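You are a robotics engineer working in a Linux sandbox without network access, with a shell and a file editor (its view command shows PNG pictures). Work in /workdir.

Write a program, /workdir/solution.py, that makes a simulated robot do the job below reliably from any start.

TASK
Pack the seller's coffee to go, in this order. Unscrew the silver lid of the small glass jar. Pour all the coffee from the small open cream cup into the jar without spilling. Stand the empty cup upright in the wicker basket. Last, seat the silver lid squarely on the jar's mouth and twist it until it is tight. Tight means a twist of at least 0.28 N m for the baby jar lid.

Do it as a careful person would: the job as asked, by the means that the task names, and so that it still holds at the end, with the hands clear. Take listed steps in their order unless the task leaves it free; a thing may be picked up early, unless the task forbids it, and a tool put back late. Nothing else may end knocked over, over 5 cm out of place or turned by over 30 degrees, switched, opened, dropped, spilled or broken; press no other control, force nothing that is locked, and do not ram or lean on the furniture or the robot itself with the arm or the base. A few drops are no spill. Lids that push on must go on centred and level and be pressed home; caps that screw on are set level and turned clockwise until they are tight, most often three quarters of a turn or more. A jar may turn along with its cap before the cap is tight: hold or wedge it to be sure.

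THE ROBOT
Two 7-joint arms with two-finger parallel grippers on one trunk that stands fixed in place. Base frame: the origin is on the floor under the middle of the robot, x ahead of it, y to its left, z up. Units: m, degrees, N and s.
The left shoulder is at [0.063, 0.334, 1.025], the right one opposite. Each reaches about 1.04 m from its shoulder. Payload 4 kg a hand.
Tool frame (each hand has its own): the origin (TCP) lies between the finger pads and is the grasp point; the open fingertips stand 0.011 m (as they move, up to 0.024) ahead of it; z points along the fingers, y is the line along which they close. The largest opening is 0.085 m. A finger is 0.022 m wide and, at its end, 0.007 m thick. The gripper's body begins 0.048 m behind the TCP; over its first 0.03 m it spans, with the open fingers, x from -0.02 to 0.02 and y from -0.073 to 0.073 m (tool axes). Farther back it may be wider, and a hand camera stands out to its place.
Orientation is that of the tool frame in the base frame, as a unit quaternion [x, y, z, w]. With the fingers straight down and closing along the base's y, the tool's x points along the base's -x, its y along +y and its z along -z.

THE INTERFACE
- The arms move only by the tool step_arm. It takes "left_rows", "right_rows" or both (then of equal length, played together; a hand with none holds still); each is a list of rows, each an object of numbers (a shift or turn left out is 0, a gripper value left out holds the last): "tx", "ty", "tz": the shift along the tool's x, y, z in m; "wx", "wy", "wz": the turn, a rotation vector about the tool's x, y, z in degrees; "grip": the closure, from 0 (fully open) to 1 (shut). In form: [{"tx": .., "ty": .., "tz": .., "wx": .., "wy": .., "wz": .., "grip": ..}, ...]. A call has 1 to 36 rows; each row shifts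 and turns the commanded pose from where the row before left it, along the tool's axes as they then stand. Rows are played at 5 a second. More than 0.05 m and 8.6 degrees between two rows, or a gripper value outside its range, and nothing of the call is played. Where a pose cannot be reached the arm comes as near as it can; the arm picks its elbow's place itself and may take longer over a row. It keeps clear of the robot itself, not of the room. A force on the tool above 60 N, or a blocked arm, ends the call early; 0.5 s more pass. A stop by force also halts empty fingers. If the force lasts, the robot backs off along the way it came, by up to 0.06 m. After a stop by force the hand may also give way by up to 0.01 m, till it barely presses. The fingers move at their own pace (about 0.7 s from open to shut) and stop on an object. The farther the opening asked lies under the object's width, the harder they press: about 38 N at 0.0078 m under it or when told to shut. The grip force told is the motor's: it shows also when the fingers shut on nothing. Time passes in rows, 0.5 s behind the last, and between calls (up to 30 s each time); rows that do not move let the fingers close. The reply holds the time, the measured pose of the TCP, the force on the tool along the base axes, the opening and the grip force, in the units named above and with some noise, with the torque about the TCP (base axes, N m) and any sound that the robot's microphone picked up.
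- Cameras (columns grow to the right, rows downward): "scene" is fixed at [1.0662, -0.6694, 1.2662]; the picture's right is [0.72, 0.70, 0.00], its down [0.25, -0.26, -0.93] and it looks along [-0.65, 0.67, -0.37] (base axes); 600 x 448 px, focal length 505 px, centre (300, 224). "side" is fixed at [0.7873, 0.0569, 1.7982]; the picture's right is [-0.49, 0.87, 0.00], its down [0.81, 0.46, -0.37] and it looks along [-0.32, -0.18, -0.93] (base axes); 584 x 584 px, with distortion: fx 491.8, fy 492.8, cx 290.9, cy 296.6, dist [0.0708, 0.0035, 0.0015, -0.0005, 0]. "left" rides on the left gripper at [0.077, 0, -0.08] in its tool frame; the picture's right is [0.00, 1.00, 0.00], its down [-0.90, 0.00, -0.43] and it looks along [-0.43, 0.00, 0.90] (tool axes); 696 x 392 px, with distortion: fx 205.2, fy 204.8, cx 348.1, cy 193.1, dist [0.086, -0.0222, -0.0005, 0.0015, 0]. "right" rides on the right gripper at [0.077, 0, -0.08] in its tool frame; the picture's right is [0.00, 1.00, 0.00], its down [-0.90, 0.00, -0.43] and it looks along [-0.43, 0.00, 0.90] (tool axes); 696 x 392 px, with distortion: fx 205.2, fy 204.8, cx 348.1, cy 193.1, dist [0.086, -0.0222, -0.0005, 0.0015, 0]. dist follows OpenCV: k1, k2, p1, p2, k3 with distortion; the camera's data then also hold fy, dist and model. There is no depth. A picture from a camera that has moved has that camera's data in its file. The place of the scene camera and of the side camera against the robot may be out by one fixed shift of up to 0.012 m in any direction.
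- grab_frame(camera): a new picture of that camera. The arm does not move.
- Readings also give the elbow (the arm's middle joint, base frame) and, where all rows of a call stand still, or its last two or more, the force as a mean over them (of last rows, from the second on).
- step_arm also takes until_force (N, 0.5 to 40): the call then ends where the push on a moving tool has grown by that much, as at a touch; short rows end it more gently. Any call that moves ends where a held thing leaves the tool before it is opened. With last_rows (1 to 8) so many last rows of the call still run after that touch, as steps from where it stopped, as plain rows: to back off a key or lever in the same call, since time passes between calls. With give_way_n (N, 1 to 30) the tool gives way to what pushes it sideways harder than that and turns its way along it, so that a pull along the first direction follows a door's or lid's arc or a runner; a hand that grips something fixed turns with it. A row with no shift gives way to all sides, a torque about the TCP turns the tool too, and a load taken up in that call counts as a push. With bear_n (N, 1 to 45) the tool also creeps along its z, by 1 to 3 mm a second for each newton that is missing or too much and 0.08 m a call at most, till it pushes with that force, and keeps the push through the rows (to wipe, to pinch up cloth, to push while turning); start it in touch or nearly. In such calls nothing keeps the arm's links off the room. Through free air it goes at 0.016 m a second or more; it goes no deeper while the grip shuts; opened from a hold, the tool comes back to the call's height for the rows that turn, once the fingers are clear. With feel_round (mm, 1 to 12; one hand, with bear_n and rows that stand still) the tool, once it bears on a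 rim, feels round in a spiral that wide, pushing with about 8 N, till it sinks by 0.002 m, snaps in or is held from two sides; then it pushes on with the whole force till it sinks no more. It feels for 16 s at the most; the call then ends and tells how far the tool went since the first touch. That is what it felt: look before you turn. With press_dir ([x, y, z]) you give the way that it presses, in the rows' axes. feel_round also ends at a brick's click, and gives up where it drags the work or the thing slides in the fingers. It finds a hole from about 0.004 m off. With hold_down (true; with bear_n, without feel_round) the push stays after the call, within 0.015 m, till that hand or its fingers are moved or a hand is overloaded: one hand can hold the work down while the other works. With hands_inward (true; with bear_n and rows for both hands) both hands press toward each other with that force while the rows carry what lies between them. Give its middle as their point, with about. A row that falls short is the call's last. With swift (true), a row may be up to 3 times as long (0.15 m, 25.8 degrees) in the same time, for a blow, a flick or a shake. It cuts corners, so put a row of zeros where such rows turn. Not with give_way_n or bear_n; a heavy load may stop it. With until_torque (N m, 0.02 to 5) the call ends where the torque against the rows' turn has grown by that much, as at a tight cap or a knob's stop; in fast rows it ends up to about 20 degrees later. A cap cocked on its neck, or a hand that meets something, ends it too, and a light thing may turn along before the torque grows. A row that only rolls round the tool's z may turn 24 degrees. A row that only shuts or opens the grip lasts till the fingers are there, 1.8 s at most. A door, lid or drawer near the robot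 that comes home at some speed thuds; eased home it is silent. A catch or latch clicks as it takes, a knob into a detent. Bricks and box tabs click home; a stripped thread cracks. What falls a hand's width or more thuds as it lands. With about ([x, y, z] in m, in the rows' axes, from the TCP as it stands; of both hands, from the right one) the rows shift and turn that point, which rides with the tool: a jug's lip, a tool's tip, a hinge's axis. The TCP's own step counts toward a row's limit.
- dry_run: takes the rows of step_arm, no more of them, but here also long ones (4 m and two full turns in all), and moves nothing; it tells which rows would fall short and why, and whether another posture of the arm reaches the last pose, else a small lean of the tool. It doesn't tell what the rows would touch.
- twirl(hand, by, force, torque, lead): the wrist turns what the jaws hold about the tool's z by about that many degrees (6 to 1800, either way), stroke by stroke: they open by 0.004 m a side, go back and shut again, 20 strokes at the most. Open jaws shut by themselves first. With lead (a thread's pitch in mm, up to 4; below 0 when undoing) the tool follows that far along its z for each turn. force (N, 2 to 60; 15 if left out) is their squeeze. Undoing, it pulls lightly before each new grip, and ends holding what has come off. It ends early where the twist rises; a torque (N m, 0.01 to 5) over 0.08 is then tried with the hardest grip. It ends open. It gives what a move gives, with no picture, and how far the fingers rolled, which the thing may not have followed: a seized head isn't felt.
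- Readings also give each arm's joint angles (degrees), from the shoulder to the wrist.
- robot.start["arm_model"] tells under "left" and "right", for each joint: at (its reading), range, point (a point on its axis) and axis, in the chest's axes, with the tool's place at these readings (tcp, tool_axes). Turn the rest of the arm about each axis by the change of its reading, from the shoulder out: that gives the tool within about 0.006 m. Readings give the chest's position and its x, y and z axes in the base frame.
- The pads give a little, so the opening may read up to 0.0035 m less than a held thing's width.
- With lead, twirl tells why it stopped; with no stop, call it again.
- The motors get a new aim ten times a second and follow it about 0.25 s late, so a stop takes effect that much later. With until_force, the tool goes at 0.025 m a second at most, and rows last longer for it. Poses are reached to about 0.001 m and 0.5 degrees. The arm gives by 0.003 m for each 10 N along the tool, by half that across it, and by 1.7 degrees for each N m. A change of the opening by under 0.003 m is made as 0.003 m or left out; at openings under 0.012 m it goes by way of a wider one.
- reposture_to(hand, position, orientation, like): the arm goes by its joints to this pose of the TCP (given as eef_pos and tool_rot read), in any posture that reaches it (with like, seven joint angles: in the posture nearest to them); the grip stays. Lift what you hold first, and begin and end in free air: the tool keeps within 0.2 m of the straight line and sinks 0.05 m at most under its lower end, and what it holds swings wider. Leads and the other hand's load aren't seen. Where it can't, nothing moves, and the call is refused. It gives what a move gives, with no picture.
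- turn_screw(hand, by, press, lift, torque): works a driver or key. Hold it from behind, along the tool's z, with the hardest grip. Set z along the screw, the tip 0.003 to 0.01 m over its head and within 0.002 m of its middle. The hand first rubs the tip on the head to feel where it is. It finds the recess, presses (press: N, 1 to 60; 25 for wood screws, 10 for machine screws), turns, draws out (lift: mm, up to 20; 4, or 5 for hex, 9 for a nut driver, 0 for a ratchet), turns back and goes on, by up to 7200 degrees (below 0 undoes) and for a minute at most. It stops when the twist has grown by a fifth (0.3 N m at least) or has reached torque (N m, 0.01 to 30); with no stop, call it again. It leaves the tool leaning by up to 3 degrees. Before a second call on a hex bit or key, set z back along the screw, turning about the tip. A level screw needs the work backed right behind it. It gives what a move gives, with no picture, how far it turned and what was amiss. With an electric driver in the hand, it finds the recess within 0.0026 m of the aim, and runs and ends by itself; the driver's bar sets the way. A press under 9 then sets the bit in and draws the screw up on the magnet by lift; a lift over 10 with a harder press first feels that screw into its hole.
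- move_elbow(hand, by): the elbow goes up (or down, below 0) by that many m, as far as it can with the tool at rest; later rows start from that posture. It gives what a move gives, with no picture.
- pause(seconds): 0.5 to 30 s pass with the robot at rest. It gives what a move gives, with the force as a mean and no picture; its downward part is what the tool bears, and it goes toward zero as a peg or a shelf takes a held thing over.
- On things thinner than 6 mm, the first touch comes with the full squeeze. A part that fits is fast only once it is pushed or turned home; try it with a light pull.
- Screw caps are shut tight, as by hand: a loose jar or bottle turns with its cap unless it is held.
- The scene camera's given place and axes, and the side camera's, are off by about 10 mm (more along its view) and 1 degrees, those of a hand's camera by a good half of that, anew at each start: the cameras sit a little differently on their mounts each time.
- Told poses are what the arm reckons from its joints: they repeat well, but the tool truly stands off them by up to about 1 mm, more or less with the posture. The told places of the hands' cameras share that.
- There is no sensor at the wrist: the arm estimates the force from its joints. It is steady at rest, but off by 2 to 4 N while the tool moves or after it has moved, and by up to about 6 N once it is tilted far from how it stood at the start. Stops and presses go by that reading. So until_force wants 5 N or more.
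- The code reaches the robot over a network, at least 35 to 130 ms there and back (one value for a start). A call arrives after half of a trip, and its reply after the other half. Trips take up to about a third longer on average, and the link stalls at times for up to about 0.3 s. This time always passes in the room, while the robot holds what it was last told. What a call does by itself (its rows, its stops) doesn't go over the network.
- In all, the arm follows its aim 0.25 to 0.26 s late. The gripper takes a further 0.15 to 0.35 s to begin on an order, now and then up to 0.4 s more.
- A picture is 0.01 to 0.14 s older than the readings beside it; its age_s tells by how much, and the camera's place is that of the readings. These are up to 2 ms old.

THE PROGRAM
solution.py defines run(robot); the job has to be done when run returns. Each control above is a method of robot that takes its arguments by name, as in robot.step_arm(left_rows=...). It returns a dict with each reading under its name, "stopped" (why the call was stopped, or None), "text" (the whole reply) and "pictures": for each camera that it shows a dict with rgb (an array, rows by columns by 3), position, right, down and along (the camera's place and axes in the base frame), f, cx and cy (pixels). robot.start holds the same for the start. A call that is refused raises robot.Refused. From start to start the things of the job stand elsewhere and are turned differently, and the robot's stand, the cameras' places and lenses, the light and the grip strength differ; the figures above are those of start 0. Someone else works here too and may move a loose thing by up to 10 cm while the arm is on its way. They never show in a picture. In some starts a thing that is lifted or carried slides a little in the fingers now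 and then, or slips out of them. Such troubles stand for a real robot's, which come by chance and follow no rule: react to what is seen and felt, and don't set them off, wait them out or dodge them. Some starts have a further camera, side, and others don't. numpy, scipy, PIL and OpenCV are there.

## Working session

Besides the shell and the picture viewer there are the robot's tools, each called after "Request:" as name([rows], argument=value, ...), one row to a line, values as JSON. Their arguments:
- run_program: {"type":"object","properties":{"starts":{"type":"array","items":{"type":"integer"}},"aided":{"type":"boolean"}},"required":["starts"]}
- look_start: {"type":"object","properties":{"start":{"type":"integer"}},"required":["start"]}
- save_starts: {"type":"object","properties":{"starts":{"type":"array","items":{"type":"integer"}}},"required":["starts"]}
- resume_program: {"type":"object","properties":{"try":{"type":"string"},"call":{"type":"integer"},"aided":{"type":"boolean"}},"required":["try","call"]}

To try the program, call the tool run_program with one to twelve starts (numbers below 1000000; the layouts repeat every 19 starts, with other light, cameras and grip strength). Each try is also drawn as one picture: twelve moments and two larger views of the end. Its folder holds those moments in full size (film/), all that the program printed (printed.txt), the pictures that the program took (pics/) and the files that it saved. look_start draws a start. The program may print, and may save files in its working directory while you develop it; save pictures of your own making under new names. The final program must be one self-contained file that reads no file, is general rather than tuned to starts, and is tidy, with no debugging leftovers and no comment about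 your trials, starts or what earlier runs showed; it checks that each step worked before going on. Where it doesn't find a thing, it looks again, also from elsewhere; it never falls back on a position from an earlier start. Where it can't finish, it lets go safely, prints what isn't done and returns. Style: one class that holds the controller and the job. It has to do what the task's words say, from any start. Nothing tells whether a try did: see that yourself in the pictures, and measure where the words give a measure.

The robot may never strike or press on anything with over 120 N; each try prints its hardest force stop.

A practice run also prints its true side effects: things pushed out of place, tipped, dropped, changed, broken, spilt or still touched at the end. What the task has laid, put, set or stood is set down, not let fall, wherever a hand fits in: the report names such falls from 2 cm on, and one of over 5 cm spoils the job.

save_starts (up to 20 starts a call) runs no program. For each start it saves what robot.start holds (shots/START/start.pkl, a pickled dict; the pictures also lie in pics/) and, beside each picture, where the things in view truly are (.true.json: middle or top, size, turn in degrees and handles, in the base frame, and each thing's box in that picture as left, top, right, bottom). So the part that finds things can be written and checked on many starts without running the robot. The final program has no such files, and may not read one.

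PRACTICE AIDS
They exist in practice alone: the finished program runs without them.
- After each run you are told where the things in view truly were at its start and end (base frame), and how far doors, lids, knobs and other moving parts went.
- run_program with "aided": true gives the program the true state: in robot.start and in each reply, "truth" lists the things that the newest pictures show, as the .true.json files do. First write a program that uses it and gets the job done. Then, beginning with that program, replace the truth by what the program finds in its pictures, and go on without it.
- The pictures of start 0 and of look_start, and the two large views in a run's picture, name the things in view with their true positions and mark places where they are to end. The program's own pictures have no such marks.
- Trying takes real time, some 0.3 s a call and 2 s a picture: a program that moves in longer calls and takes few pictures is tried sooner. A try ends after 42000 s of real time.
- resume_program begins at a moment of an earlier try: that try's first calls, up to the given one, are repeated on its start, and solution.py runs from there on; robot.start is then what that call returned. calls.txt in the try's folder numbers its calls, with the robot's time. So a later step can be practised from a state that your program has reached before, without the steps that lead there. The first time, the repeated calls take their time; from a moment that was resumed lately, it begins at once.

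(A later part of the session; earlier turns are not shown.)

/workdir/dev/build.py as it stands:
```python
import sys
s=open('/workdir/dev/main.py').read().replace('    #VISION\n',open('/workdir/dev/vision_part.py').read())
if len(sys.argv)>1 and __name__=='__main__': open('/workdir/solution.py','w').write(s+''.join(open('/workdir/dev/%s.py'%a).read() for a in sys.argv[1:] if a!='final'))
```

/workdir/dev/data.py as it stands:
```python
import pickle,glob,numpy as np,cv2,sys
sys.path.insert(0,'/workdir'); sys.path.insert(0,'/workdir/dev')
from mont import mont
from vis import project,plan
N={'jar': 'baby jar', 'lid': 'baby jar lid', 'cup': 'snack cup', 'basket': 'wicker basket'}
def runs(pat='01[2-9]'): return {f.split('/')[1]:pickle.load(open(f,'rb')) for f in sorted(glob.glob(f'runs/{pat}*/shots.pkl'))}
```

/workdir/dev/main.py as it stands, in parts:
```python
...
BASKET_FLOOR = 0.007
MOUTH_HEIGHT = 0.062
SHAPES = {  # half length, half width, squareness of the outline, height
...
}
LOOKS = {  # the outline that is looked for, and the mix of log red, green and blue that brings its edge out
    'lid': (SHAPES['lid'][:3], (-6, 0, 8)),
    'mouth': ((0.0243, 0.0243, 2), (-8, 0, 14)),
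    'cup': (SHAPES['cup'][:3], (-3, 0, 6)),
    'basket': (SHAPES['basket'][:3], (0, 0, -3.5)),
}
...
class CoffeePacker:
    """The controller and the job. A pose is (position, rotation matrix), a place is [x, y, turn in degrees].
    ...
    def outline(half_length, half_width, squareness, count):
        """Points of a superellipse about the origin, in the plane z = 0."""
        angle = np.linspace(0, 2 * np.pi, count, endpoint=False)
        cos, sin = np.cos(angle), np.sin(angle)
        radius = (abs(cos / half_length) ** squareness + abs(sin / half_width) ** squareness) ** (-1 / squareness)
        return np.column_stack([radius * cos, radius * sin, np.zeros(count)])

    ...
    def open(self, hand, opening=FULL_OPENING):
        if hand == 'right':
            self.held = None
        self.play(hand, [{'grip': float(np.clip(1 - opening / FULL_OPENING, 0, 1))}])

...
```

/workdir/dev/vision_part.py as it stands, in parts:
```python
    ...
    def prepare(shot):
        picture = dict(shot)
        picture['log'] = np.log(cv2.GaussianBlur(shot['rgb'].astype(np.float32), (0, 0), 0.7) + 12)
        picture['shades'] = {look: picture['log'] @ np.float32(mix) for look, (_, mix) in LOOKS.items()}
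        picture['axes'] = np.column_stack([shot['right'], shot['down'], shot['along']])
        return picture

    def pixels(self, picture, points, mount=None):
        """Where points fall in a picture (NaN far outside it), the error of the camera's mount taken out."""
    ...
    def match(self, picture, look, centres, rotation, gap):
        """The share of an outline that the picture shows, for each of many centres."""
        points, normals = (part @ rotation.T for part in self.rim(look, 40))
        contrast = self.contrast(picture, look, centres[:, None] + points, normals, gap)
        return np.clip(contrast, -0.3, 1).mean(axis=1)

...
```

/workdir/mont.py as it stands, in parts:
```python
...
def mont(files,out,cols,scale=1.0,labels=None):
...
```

```bash
cd /workdir; cat dev/vt1.py dev/vt2.py; ls runs; ls dev
```

```text
exec(open('dev/data.py').read())
from build import s as SRC
exec(SRC)
import time,json
class Rb: start={}
M={}
R=runs('01[0234]')
for k,S in R.items():
    a=CoffeePacker(Rb); sight=[]; sc=[]
    tj=np.array(S[3]['truth']['baby jar']['centre'])
    for s in S[:3]+S[3:7]:
        if s['tag'] in('c','fail'): continue
        p=a.prepare(s['pic'])
        score,pl=a.search(p,'lid',0.065,np.r_[p['position'][:2],0],0.36 if s['tag'][0]=='s' else .15); sc.append((round(float(score),2),int(np.linalg.norm(pl[:2]-tj[:2])*1e3)))
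        if sc[-1][1]<20: sight.append((p,pl))
    m,pl,res=a.calibrate(sight); M[k]=m.tolist()
    print(k[:11],' '.join('%.2f/%d'%x for x in sc),'| m',np.round(m[:3]*1e3,1),np.round(m[3:],1),'err',np.round((pl[:2]-tj[:2])*1e3,1),'%.2f'%res)
json.dump(M,open('dev/mounts.json','w'))
exec(open('dev/data.py').read())
from build import s as SRC
exec(SRC)
import time,json,collections
class Rb: start={}
M=json.load(open('dev/mounts.json')); rng=np.random.default_rng(0)
st=collections.defaultdict(list)
for k,S in runs('01[234]').items():
    a=CoffeePacker(Rb); a.mount=np.array(M[k]); a.cup_full=True; hand=[]
    for i,s in enumerate(S):
        t=s['tag']; p=a.prepare(s['pic']); T={n:s['truth'].get(N[n]) for n in N}
        tr=lambda n:np.array([*T[n]['centre'][:2],T[n]['yaw']])
        if t=='basket': a.cup_full=False
        jobs=[]
        if t in('s0','s1','s2'): jobs=[('cup','cup',.052,t),('basket','basket',.082,t)]
        elif t=='jar': jobs=[('jar','mouth',.062,('full' if not a.cup_full else 'empty')+str(s['held'] or '')+('H' if s['hold'] is not None else ''))] if s['open'] else [('jar','lid',.065,'H' if s['hold'] is not None else '')]
        elif t=='lid': jobs=[('lid','lid',.015,'table')]
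        elif t=='cup': jobs=[('cup','cup',.052 if a.cup_full else .059,'full' if a.cup_full else 'inbasket')]
        elif t=='basket': jobs=[('basket','basket',.082,'held')]
        for n,look,h,lab in jobs:
            if T[n] is None: continue
            pl=tr(n); t0=time.time()
            sc,f=a.search(p,look,h,pl+[*rng.uniform(-.004,.004,2),0],0.024 if look=='basket' else 0.012); dt=time.time()-t0
            fs=0
            for j in range(3):
                d=a.heading(rng.uniform(0,360))*rng.uniform(0.03,0.1)*(1.5 if look=='basket' else 1); fs=max(fs,a.search(p,look,h,pl+d,0.012,turns=[pl[2]] if look in('cup','basket') else None)[0])
            dy=(f[2]-pl[2]+90)%180-90 if look in('cup','basket') else 0
            st[look+':'+lab].append((sc,np.linalg.norm(f[:2]-pl[:2])*1e3,abs(dy),fs,dt,k[4:]+'#%d'%i))
        if t=='hand':
            a.reading=s['state']; pos,R=a.pose('right'); n=s['held']
            if not hand or hand[-1][0]!=n:
                top=R.T@UP*(SHAPES[n][3]-GRIPS[n][1]); ax=R.T@a.turn(UP,T[n]['yaw'] if n=='cup' else 0)
            top,ax,sc=a.measure_held(p,n,top,ax); hand.append((n,))
            W=R@ax; c=pos+R@top-W[:,2]*SHAPES[n][3]/2
            tilt=np.degrees(np.arccos(W[2,2])); e=(c-T[n]['centre'])*1e3
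            st['hand:'+n].append((sc,np.linalg.norm(e),abs(tilt-T[n]['tilt']),0,0,k[4:]+'#%d'%i))
            if k[-2:] in('59','56') and '-v' in sys.argv: print(k,n,'%.2f'%sc,e.round(1),'tilt %.1f/%d'%(tilt,T[n]['tilt']),'up in tool',ax[:,2].round(2),'top',(top*1e3).round(1))
for k,v in st.items():
    A=np.array([x[:5] for x in v],float)
    print('%-16s n%3d score min %.2f (%s) med %.2f | err med %.1f max %.1f (%s) | ang max %.1f | false max %.2f | %.2fs'%(k,len(v),A[:,0].min(),v[A[:,0].argmin()][5],np.median(A[:,0]),np.median(A[:,1]),A[:,1].max(),v[A[:,1].argmax()][5],A[:,2].max(),A[:,3].max(),A[:,4].mean()))
002_start0
003_start0
004_start0
005_start0
006_start0
007_start0
008_start0
009_start0
010_start19
010_start20
010_start21
010_start22
010_start23
010_start24
010_start25
010_start26
010_start27
010_start28
011_start30
011_start34
011_start38
011_start40
012_start38
013_start30
013_start34
013_start39
013_start40
013_start44
013_start45
014_start46
014_start49
014_start51
014_start56
014_start58
014_start59
aid.py
base.py
build.py
data.py
e1.py
e2.py
e3.py
e4.py
e5.py
e6.py
e7.py
e8.py
e9.py
geo.py
main.py
main_v1_aided.py
mounts.json
plan_test.py
vis.py
vision_part.py
vt1.py
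vt2.py
```

```bash
cd /workdir && sed -n 312,332p dev/main.py; cat dev/vis.py mont.py; python3 -c "
exec(open('dev/data.py').read())
R=runs('014_start59')
for k,S in R.items():
    print([(i,s['tag'],s['held']) for i,s in enumerate(S)])
    print(S[0]['truth'])
    print(S[0]['pic'].keys())
"
```

```text
        """The azimuth from which both hands have most room at the jar, and that room."""
        obstacles = self.obstacles(['jar'], places)
        holder, turner = self.hand_points(FULL_OPENING), self.hand_points(self.opening_for(2 * SHAPES['lid'][0]))
        options = []
        for azimuth in range(-80, 21, 10):
            way = self.holder_way(places['jar'], azimuth)
            strokes = [self.lid_pose(places['jar'], azimuth + share * STROKE) for share in (-0.5, 0, 0.5)]
            room = min(self.clearance(holder, way, obstacles), 0.004 + self.clearance(turner, strokes, obstacles),
                       self.spare_reach('left', way),
                       2 * self.spare_reach('right', [self.at_height(strokes[1], SAFE_HEIGHT)]))
            options.append((room - 0.004 * ((azimuth + 15) / 60) ** 2, azimuth))
        return max(options)

    def room_at_jar(self, places, cup_to_take):
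        room = self.best_hold(places)[0]
        return min(room, self.best_grasp('cup', places)[0]) if cup_to_take else room

    def free_spot(self, name, near, extra=()):
        """The nearest place on bare table where the right hand has room to put a thing and take it again."""
        obstacles = self.obstacles([name], extra=extra)
        steps = np.arange(-0.34, 0.35, 0.02)
import numpy as np, cv2
def project(pic, P):
    P = np.asarray(P, float) - pic['position']
    z = P @ pic['along']; x = P @ pic['right'] / z; y = P @ pic['down'] / z
    k1, k2, p1, p2, k3 = pic.get('dist', np.zeros(5))
    r2 = x * x + y * y; g = 1 + r2 * (k1 + r2 * (k2 + r2 * k3))
    u = x * g + 2 * p1 * x * y + p2 * (r2 + 2 * x * x); v = y * g + p1 * (r2 + 2 * y * y) + 2 * p2 * x * y
    return np.stack([pic['cx'] + pic['f'] * u, pic['cy'] + pic.get('fy', pic['f']) * v], -1)
def plan(pic, c, z, half, res, yaw=0):
    n = int(round(half / res)); g = np.arange(-n, n + 1) * res
    A, B = np.meshgrid(g, g, indexing='ij'); a = np.radians(yaw)
    P = np.stack([c[0] + A * np.cos(a) - B * np.sin(a), c[1] + A * np.sin(a) + B * np.cos(a), np.full(A.shape, z)], -1)
    uv = project(pic, P).astype('f4')
    return cv2.remap(pic['rgb'], uv[..., 0], uv[..., 1], cv2.INTER_CUBIC)
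import sys,cv2,numpy as np
def mont(files,out,cols,scale=1.0,labels=None):
    ims=[f if isinstance(f,np.ndarray) else cv2.imread(f) for f in files]
    ims=[cv2.resize(i,None,fx=scale,fy=scale,interpolation=cv2.INTER_AREA if scale<1 else cv2.INTER_CUBIC) for i in ims]
    h=max(i.shape[0] for i in ims);w=max(i.shape[1] for i in ims)
    rows=(len(ims)+cols-1)//cols
    M=np.zeros((rows*h,cols*w,3),np.uint8)
    for k,i in enumerate(ims):
        r,c=divmod(k,cols);M[r*h:r*h+i.shape[0],c*w:c*w+i.shape[1]]=i
        if labels: cv2.putText(M,str(labels[k]),(c*w+4,r*h+16),0,0.55,(0,255,255),2)
    cv2.imwrite(out,M)
if __name__=='__main__':
    mont(sys.argv[4:],sys.argv[1],int(sys.argv[2]),float(sys.argv[3]),[f.split('/')[-1][:-4] for f in sys.argv[4:]])
[(0, 's0', None), (1, 's1', None), (2, 's2', None), (3, 'j0', None), (4, 'j1', None), (5, 'j2', None), (6, 'jar', None), (7, 'jar', None), (8, 'jar', None), (9, 'jar', None), (10, 'jar', None), (11, 'hand', 'lid'), (12, 'lid', None), (13, 'cup', None), (14, 'cup', None), (15, 'cup', None), (16, 'hand', 'cup'), (17, 'jar', 'cup'), (18, 'jar', 'cup'), (19, 'hand', 'cup'), (20, 'hand', 'cup'), (21, 'hand', 'cup'), (22, 'basket', 'cup'), (23, 'hand', 'cup'), (24, 'basket', 'cup'), (25, 'cup', None), (26, 'lid', None), (27, 'jar', None), (28, 'jar', None), (29, 'jar', None), (30, 'jar', None), (31, 'jar', None), (32, 'jar', None), (33, 'lid', None), (34, 'lid', None), (35, 'lid', None), (36, 'hand', 'lid'), (37, 'hand', 'lid'), (38, 'jar', None)]
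{'baby jar': {'name': 'baby jar', 'centre': [0.63, -0.15, 0.831], 'size': [0.066, 0.066, 0.062], 'yaw': 180.0, 'tilt': 0, 'foot_top_z': [0.8, 0.862]}, 'snack cup': {'name': 'snack cup', 'centre': [0.495, -0.339, 0.826], 'size': [0.062, 0.054, 0.052], 'yaw': 112.0, 'tilt': 0, 'foot_top_z': [0.8, 0.852]}, 'baby jar lid': {'name': 'baby jar lid', 'centre': [0.63, -0.15, 0.858], 'size': [0.058, 0.058, 0.015], 'yaw': 180.0, 'tilt': 0, 'foot_top_z': [0.85, 0.865]}}
dict_keys(['position', 'right', 'down', 'along', 'f', 'cx', 'cy', 'fy', 'dist', 'model', 'age_s', 'rgb'])
```

View /workdir/start0/pics/000_scene.png

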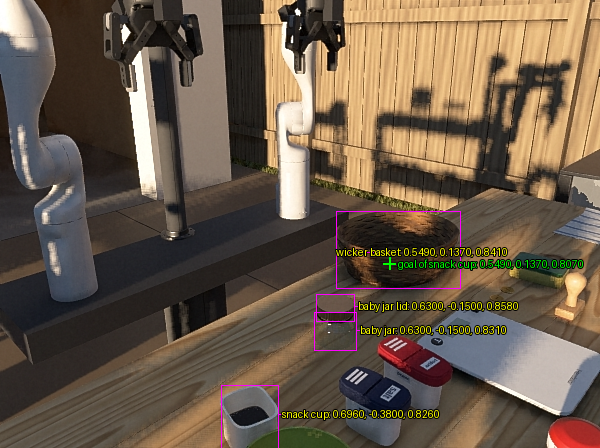

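```bash
cd /workdir && python3 -c "
exec(open('dev/data.py').read())
R=runs('014_start59')
for k,S in R.items():
    idx=[0,1,2,11,16,17,18,19,20,22,27,28,30,32,36,37]
    mont([S[i]['pic']['rgb'][...,::-1].copy() for i in idx],'m.png',4,0.7,['%d %s'%(i,S[i]['tag']) for i in idx])
"
```

```text
(no output)
```

View /workdir/m.png

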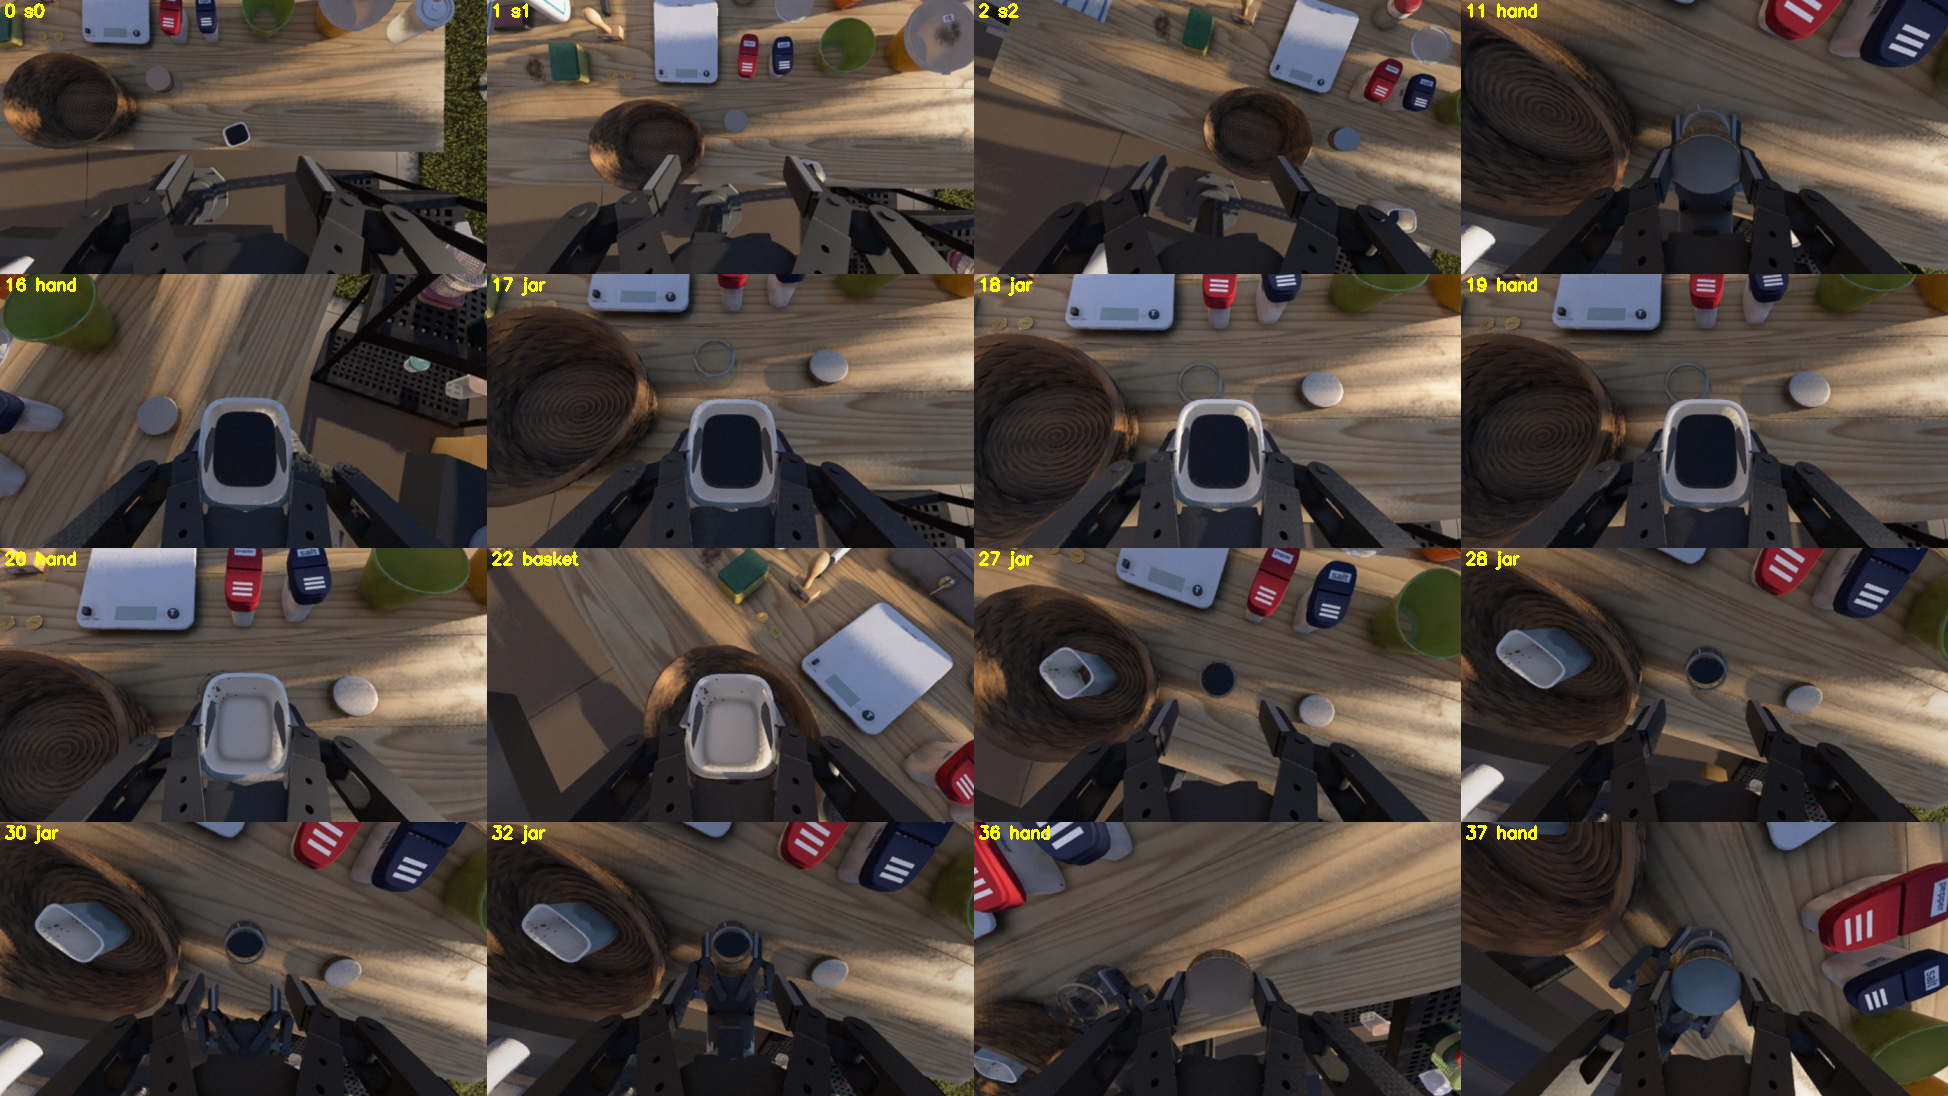

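```bash
cd /workdir && cat > dev/vt3.py <<'E'
exec(open('dev/data.py').read())
from build import s as SRC
exec(SRC)
import json
class Rb: start={}
M=json.load(open('dev/mounts.json'))
ims=[];labs=[]
for k,S in list(runs('01[34]').items())[int(sys.argv[1]):int(sys.argv[2])]:
    a=CoffeePacker(Rb); a.mount=np.array(M[k])
    js=[(i,s) for i,s in enumerate(S) if s['tag']=='jar' and s['open']]
    if len(js)<6: continue
    for i,s in [js[0],js[1],js[2],js[3],js[5],js[-1]]:
        p=a.prepare(s['pic']); c=np.array(s['truth']['baby jar']['centre']); c[2]=.862
        uv=a.pixels(p,c); Z=4; H=40
        Mx=np.float32([[Z,0,(H-uv[0])*Z],[0,Z,(H-uv[1])*Z]])
        im=cv2.warpAffine(s['pic']['rgb'][...,::-1].copy(),Mx,(2*H*Z,2*H*Z),flags=cv2.INTER_CUBIC)
        im=np.clip(im*1.5,0,255).astype('u1')
        for r,z,col in((.0243,.862,(0,255,0)),(.033,.80,(0,0,255))):
            for q in a.pixels(p,a.outline(r,r,2,16)+[c[0],c[1],z]):
                cv2.circle(im,tuple(int(round(x)) for x in (q-uv+H)*Z),1,col,-1)
        ims.append(im);labs.append('%s#%d'%(k[9:],i))
mont(ims,'m.png',6,1,labs)
E
python3 dev/vt3.py 6 10
```

```text
(no output)
```

View /workdir/m.png

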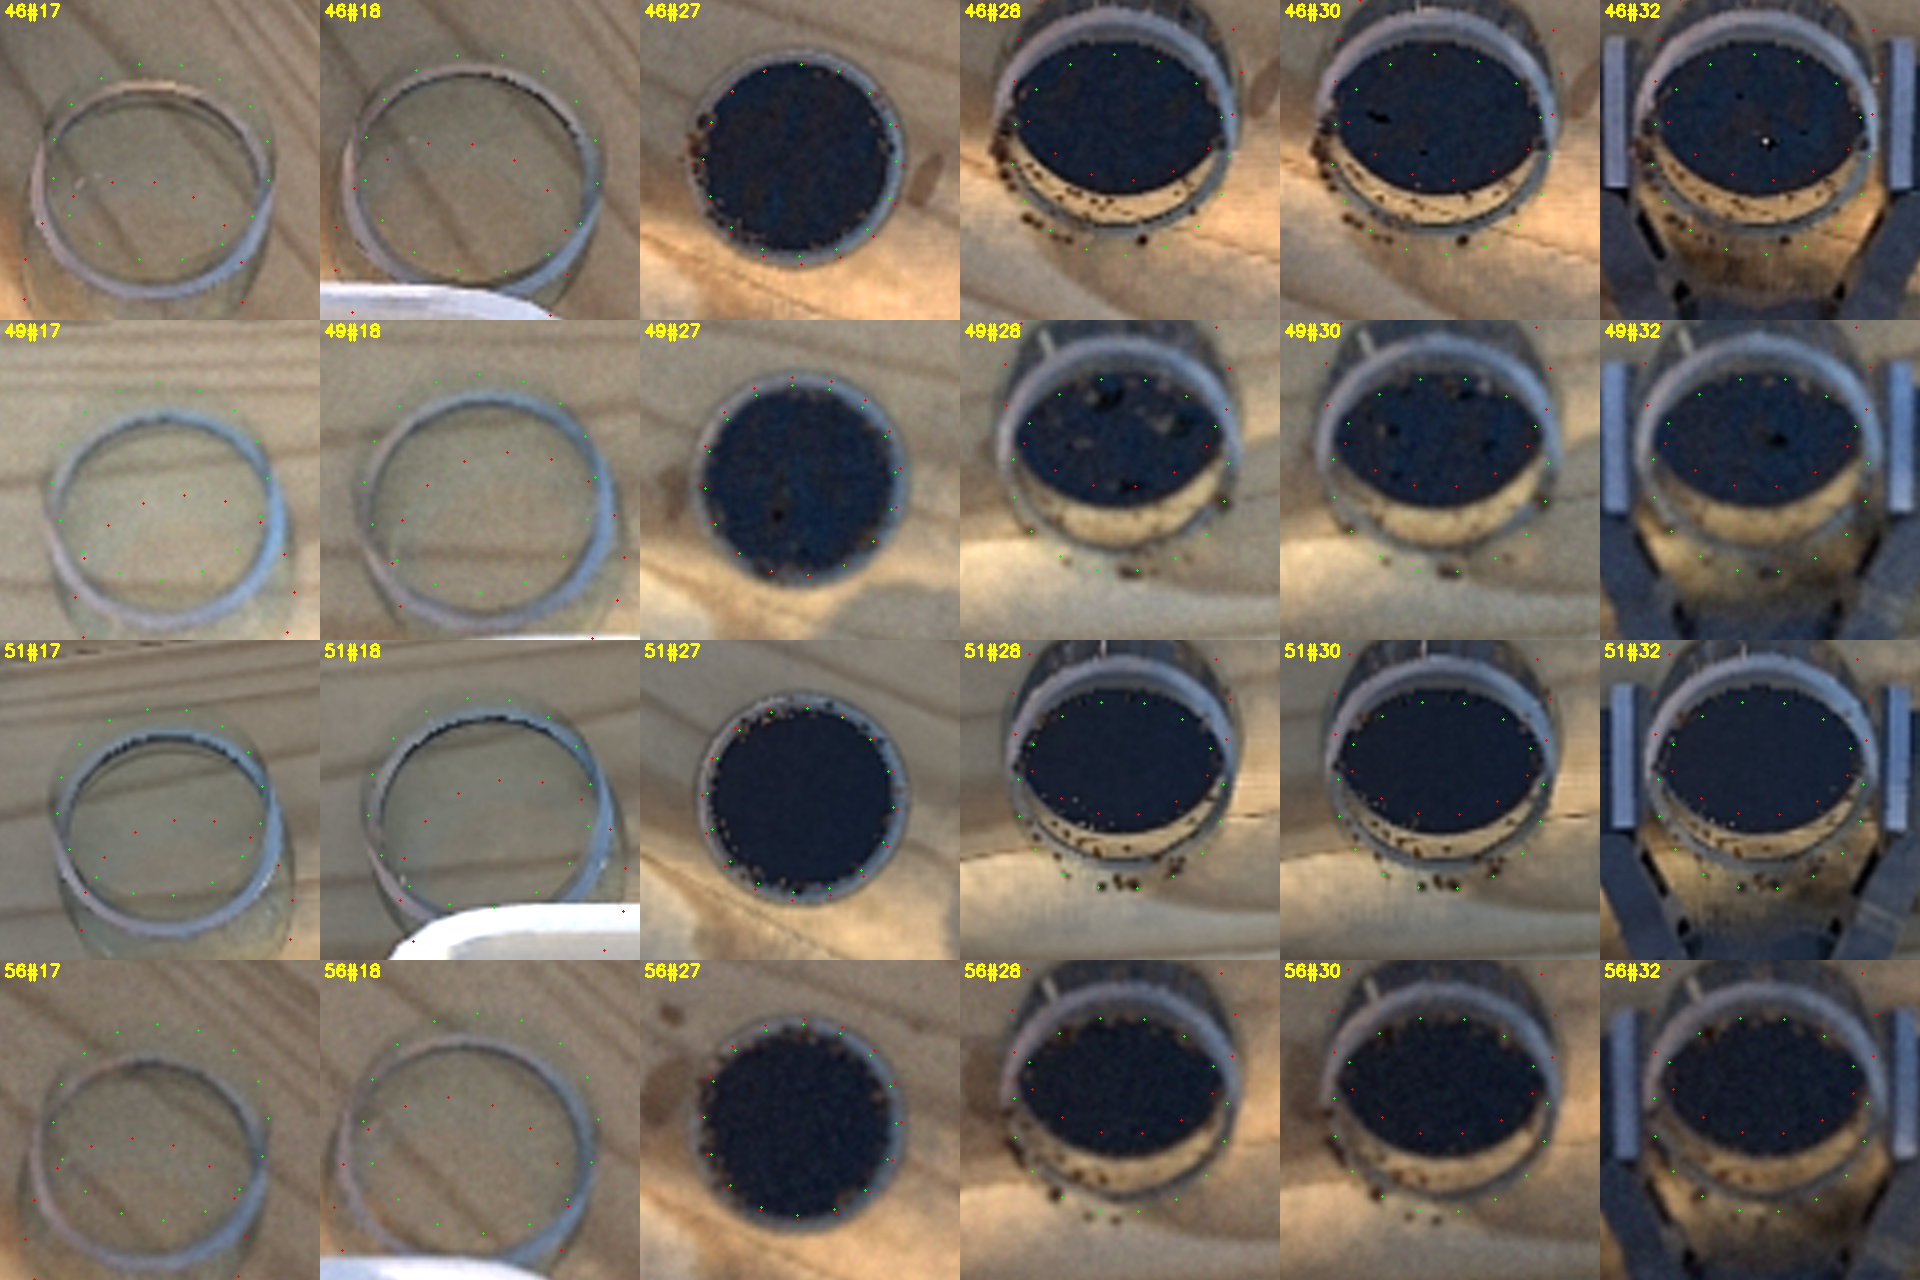

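```bash
cd /workdir && cat > dev/vt4.py <<'E'
exec(open('dev/data.py').read())
from build import s as SRC
exec(SRC)
import json
class Rb: start={}
M=json.load(open('dev/mounts.json'))
zs=np.arange(.844,.8631,.001); rs=np.arange(.023,.0301,.0005)
acc={}
for k,S in runs('01[234]').items():
    a=CoffeePacker(Rb); a.mount=np.array(M[k]); full=False
    for i,s in enumerate(S):
        if s['tag']=='basket': full=True
        if s['tag']=='jar' and s['open']:
            p=a.prepare(s['pic']); c=np.array(s['truth']['baby jar']['centre'])
            A=np.zeros((len(zs),len(rs)))
            for j,r in enumerate(rs):
                LOOKS['mouth']=((r,r,2),LOOKS['mouth'][1])
                A[:,j]=a.match(p,'mouth',np.array([[c[0],c[1],z] for z in zs]),np.eye(3),.001)
            acc.setdefault(full,[]).append(A)
np.set_printoptions(linewidth=200)
for f,v in acc.items():
    print(f,len(v),rs*1e3); A=np.mean(v,0)
    for z,row in zip(zs,A): print('%.3f'%z,(row*100).astype(int))
E
python3 dev/vt4.py
```

```text
False 24 [23.  23.5 24.  24.5 25.  25.5 26.  26.5 27.  27.5 28.  28.5 29.  29.5 30. ]
0.844 [-17 -15 -10  -2   5  14  22  29  34  38  38  36  31  25  18]
0.845 [-19 -18 -15  -8   1  13  24  34  43  49  51  46  34  25  14]
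0.846 [-20 -20 -19 -13  -2  13  27  40  53  61  62  52  35  21   4]
0.847 [-22 -22 -22 -17  -4  14  31  49  62  71  69  54  32  12  -5]
0.848 [-22 -23 -23 -17  -4  18  37  56  70  75  70  51  25   4 -11]
0.849 [-24 -24 -22 -14   1  23  44  61  72  74  63  43  18   0 -14]
0.850 [-23 -22 -17  -7   9  30  48  61  68  65  51  34  14  -1 -13]
0.851 [-21 -17  -9   2  18  35  48  55  56  51  40  26  12   0  -9]
0.852 [-16 -10   0  12  25  36  43  44  42  37  30  22  12   2  -4]
0.853 [-8  0  9 19 27 32 34 31 28 25 23 19 12  5  0]
0.854 [ 1  8 16 21 23 25 22 19 18 17 17 17 13  8  4]
0.855 [ 9 15 17 18 17 16 12 10 11 12 12 14 14 11  8]
0.856 [15 17 15 13 10  7  4  5  7  9 10 12 13 13 11]
0.857 [16 15 11  7  4  0  0  2  5  7  9 11 12 13 12]
0.858 [14 11  7  2 -2 -3 -2  0  4  7  9 11 11 11 11]
0.859 [11  7  3 -2 -5 -5 -3  0  3  6  9 10 11 10  9]
0.860 [ 9  3  0 -3 -6 -6 -4  0  3  6  9 10 10  9  7]
0.861 [ 4  0 -2 -4 -6 -6 -3  0  4  6  8 10  9  7  5]
0.862 [ 1 -1 -3 -5 -6 -5 -3  0  4  6  8  8  8  6  4]
0.863 [ 0 -2 -4 -5 -5 -3 -2  1  4  6  7  7  7  5  3]
True 60 [23.  23.5 24.  24.5 25.  25.5 26.  26.5 27.  27.5 28.  28.5 29.  29.5 30. ]
0.844 [-16 -17 -15  -8   3  15  28  42  51  56  53  42  31  15   2]
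0.845 [-17 -19 -17 -12   0  15  31  46  57  62  60  47  30  13  -1]
0.846 [-18 -20 -19 -13  -3  15  34  51  62  67  64  50  28   9  -5]
0.847 [-19 -20 -19 -14  -4  16  38  55  67  71  66  51  26   5  -8]
0.848 [-19 -20 -20 -14  -3  17  41  59  69  71  64  48  24   2 -10]
0.849 [-20 -20 -18 -12   0  20  43  60  68  69  60  43  23   1 -11]
0.850 [-19 -18 -16  -7   6  24  43  58  66  64  54  38  21   2 -11]
0.851 [-18 -16 -11  -1  12  27  41  54  60  56  47  34  19   4  -9]
0.852 [-16 -12  -4   4  16  27  38  47  50  48  41  31  17   5  -5]
0.853 [-12  -6   1   9  18  26  34  39  40  41  36  27  16   6  -2]
0.854 [-6  0  6 12 18 23 28 30 32 34 31 25 16  7  1]
0.855 [ 0  5  8 12 17 18 21 24 25 26 26 22 15  9  4]
0.856 [ 5  6  8 11 13 13 15 18 20 20 21 20 16 11  7]
0.857 [ 7  7  6  7  8  9 10 14 16 16 16 17 16 13 10]
0.858 [ 8  5  3  4  5  6  7 10 13 13 13 15 16 14 12]
0.859 [ 6  2  1  2  2  3  5  8 10 11 11 13 15 16 14]
0.860 [ 5  0  0  0  0  1  4  7  9  9 10 11 14 15 14]
0.861 [ 3 -1 -2 -1 -1  1  3  6  7  8  8 10 12 13 14]
0.862 [ 1 -2 -2 -2 -1  0  3  5  6  7  8  9 10 10 12]
0.863 [ 0 -1 -2 -2 -1  0  3  5  6  7  6  7  8  7 10]
```

```bash
cd /workdir && sed -i "s/'mouth': ((0.0243, 0.0243, 2)/'neck': ((0.0274, 0.0274, 2)/; s/the outline that is looked for, and/the outline that is looked for, and/" dev/main.py && sed -i "s/'mouth'/'neck'/g" dev/vision_part.py dev/vt2.py && sed -i "s/'neck',.062/'neck',.0482/" dev/vt2.py && sed -i 's/^MOUTH_HEIGHT = 0.062/MOUTH_HEIGHT, NECK_HEIGHT = 0.062, 0.0482/' dev/main.py && python3 dev/vt2.py | grep neck
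cat > dev/vt5.py <<'E'
exec(open('dev/data.py').read())
ims=[];labs=[]
for k,S in runs('01[34]').items():
    js=[(i,s) for i,s in enumerate(S) if s['tag']=='hand' and s['held']==sys.argv[1]]
    if len(js)<3: continue
    for i,s in [js[0],js[-1]]:
        im=s['pic']['rgb'][150:370,238:458,::-1].copy()
        if sys.argv[1]=='lid': im=np.clip(im*1.4,0,255).astype('u1')
        t=s['truth'][N[sys.argv[1]]]
        ims.append(im);labs.append('%s#%d t%d w%.1f'%(k[9:],i,t['tilt'],s['state']['right_grip_width']*1e3))
mont(ims,'m.png',6,1.45,labs)
E
python3 dev/vt5.py cup
```

```text
neck:emptycup    n 24 score min 0.63 (start30#18) med 0.89 | err med 0.9 max 2.0 (start56#18) | ang max 0.0 | false max 0.34 | 0.02s
neck:full        n 20 score min 0.67 (start46#27) med 0.77 | err med 0.8 max 2.6 (start46#27) | ang max 0.0 | false max 0.19 | 0.02s
neck:fullH       n 40 score min 0.71 (start34#32) med 0.83 | err med 0.8 max 2.0 (start46#31) | ang max 0.0 | false max 0.25 | 0.02s
```

View /workdir/m.png

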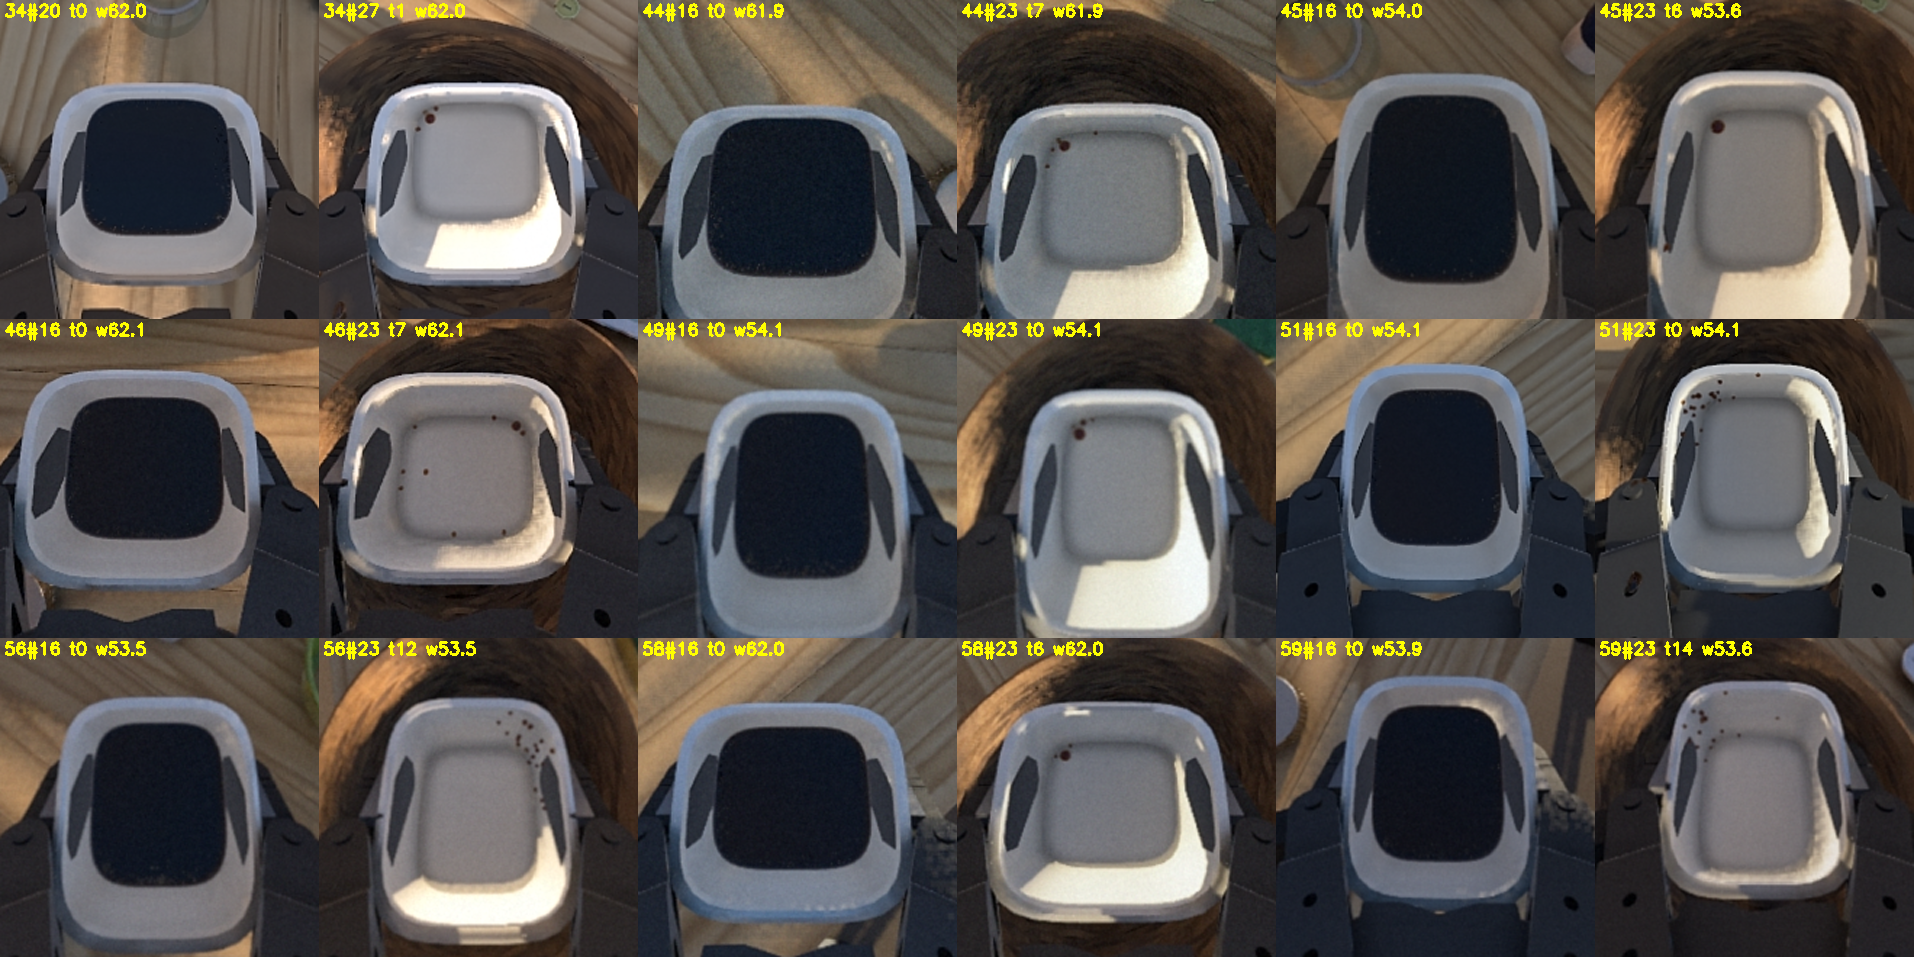

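```bash
cd /workdir && for r in runs/014_* runs/013_start4[45] runs/013_start34; do echo $r; grep "in hand" $r/log.txt | tr -s ' ' | sed 's/in hand//' | tr '\n' ';'; echo; done; python3 dev/vt5.py lid
```

```text
runs/014_start46
  lid [-1.2 0.3 5. ] tilt 0;  cup [ 14.2 -0.3 -18.2] tilt 0;  cup [ 14.6 0. -18. ] tilt 0;  cup [ 10.5 0.7 -16.3] tilt 6;  cup [ 10.7 0.5 -17.1] tilt 6;  cup [ 10.7 0.3 -16.2] tilt 7;  lid [-0.5 0.8 0.6] tilt 0;  lid [-0.4 -0.3 1.2] tilt 0;
runs/014_start49
  lid [-0.1 0.1 6.4] tilt 1;  cup [ 13.3 0.1 -17.1] tilt 0;  cup [ 13.7 -0.2 -17.1] tilt 0;  cup [ 14.3 1.3 -16.9] tilt 0;  cup [ 13.4 -0.1 -16.9] tilt 0;  cup [ 13.2 -0.6 -16.9] tilt 0;  lid [-0.2 0.3 6.4] tilt 0;  lid [ 0.3 -0. 7.2] tilt 0;
runs/014_start51
  lid [-2.4 -0.5 6.5] tilt 1;  cup [ 14.7 -0.6 -17.5] tilt 0;  cup [ 14.3 -0.4 -16.7] tilt 0;  cup [ 14.4 -0.3 -16.8] tilt 0;  cup [ 14.3 0.1 -17.6] tilt 0;  cup [ 14.3 -0.4 -17.3] tilt 0;  lid [-0.3 -0.3 7.3] tilt 0;  lid [-0.3 -0.2 7.5] tilt 0;
runs/014_start56
  lid [-0.9 0.2 7.4] tilt 0;  cup [ 13.9 0.7 -18.5] tilt 0;  cup [ 13.4 1.3 -18.4] tilt 0;  cup [ 11.5 1.1 -16.9] tilt 4;  cup [ 11.1 1.4 -17.6] tilt 7;  cup [ 11. 1.1 -17.3] tilt 12;  lid [-0.9 0.2 7.2] tilt 0;  lid [-0.9 0.5 6.6] tilt 0;
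runs/014_start58
  lid [-1.1 -0.6 5.5] tilt 1;  cup [ 14.2 -1.1 -18. ] tilt 0;  cup [ 14.1 -0.7 -17.7] tilt 0;  cup [ 12.1 -0.1 -18.4] tilt 6;  cup [ 12.7 -0.3 -18. ] tilt 6;  cup [ 12.6 -0.9 -17.7] tilt 6;  lid [-1.1 -0.4 -0.9] tilt 0;  lid [-0. -0.1 -0.3] tilt 0;
runs/014_start59
  lid [ 0.5 -0.4 6.2] tilt 0;  cup [ 14.3 0.7 -17.8] tilt 0;  cup [ 10.5 -0.2 -16. ] tilt 4;  cup [ 10.5 -0. -15.8] tilt 8;  cup [ 10. 0.4 -16.4] tilt 8;  cup [ 8.8 -0.8 -16.3] tilt 14;  lid [-0.4 0.2 5.9] tilt 0;  lid [-0.2 -0.1 5.8] tilt 0;
runs/013_start44
  lid [-3.4 0.8 7.9] tilt 0;  cup [ 13.3 0.7 -17.9] tilt 0;  cup [ 13.3 0.8 -18.1] tilt 0;  cup [ 11.9 1.3 -16.8] tilt 4;  cup [ 12.3 1.6 -17.5] tilt 4;  cup [ 10.6 1.4 -16.6] tilt 7;  lid [0.8 1.3 7.2] tilt 0;  lid [0.7 0.6 6.6] tilt 0;
runs/013_start45
  lid [-0.5 0.5 6. ] tilt 0;  cup [ 14.3 -1. -18.4] tilt 0;  cup [ 13.9 0.2 -18.3] tilt 0;  cup [ 13.2 -0.4 -17.8] tilt 2;  cup [ 14.5 0.1 -17.4] tilt 2;  cup [ 12.8 -0.1 -18.1] tilt 6;  lid [0.2 0.5 6.4] tilt 0;  lid [-0.1 0.2 6.4] tilt 0;
runs/013_start34
  lid [-1.1 0.2 6.8] tilt 1;  cup [ 14. 0. -17.5] tilt 0;  cup [ 14.8 1.6 -18. ] tilt 0;  cup [ 15.6 1.2 -17.7] tilt 1;  cup [ 15.3 1.6 -17.2] tilt 1;  cup [ 14.9 1.2 -17.6] tilt 1;  lid [-0.1 0.5 7. ] tilt 0;  lid [0.4 0.7 7.2] tilt 0;
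```

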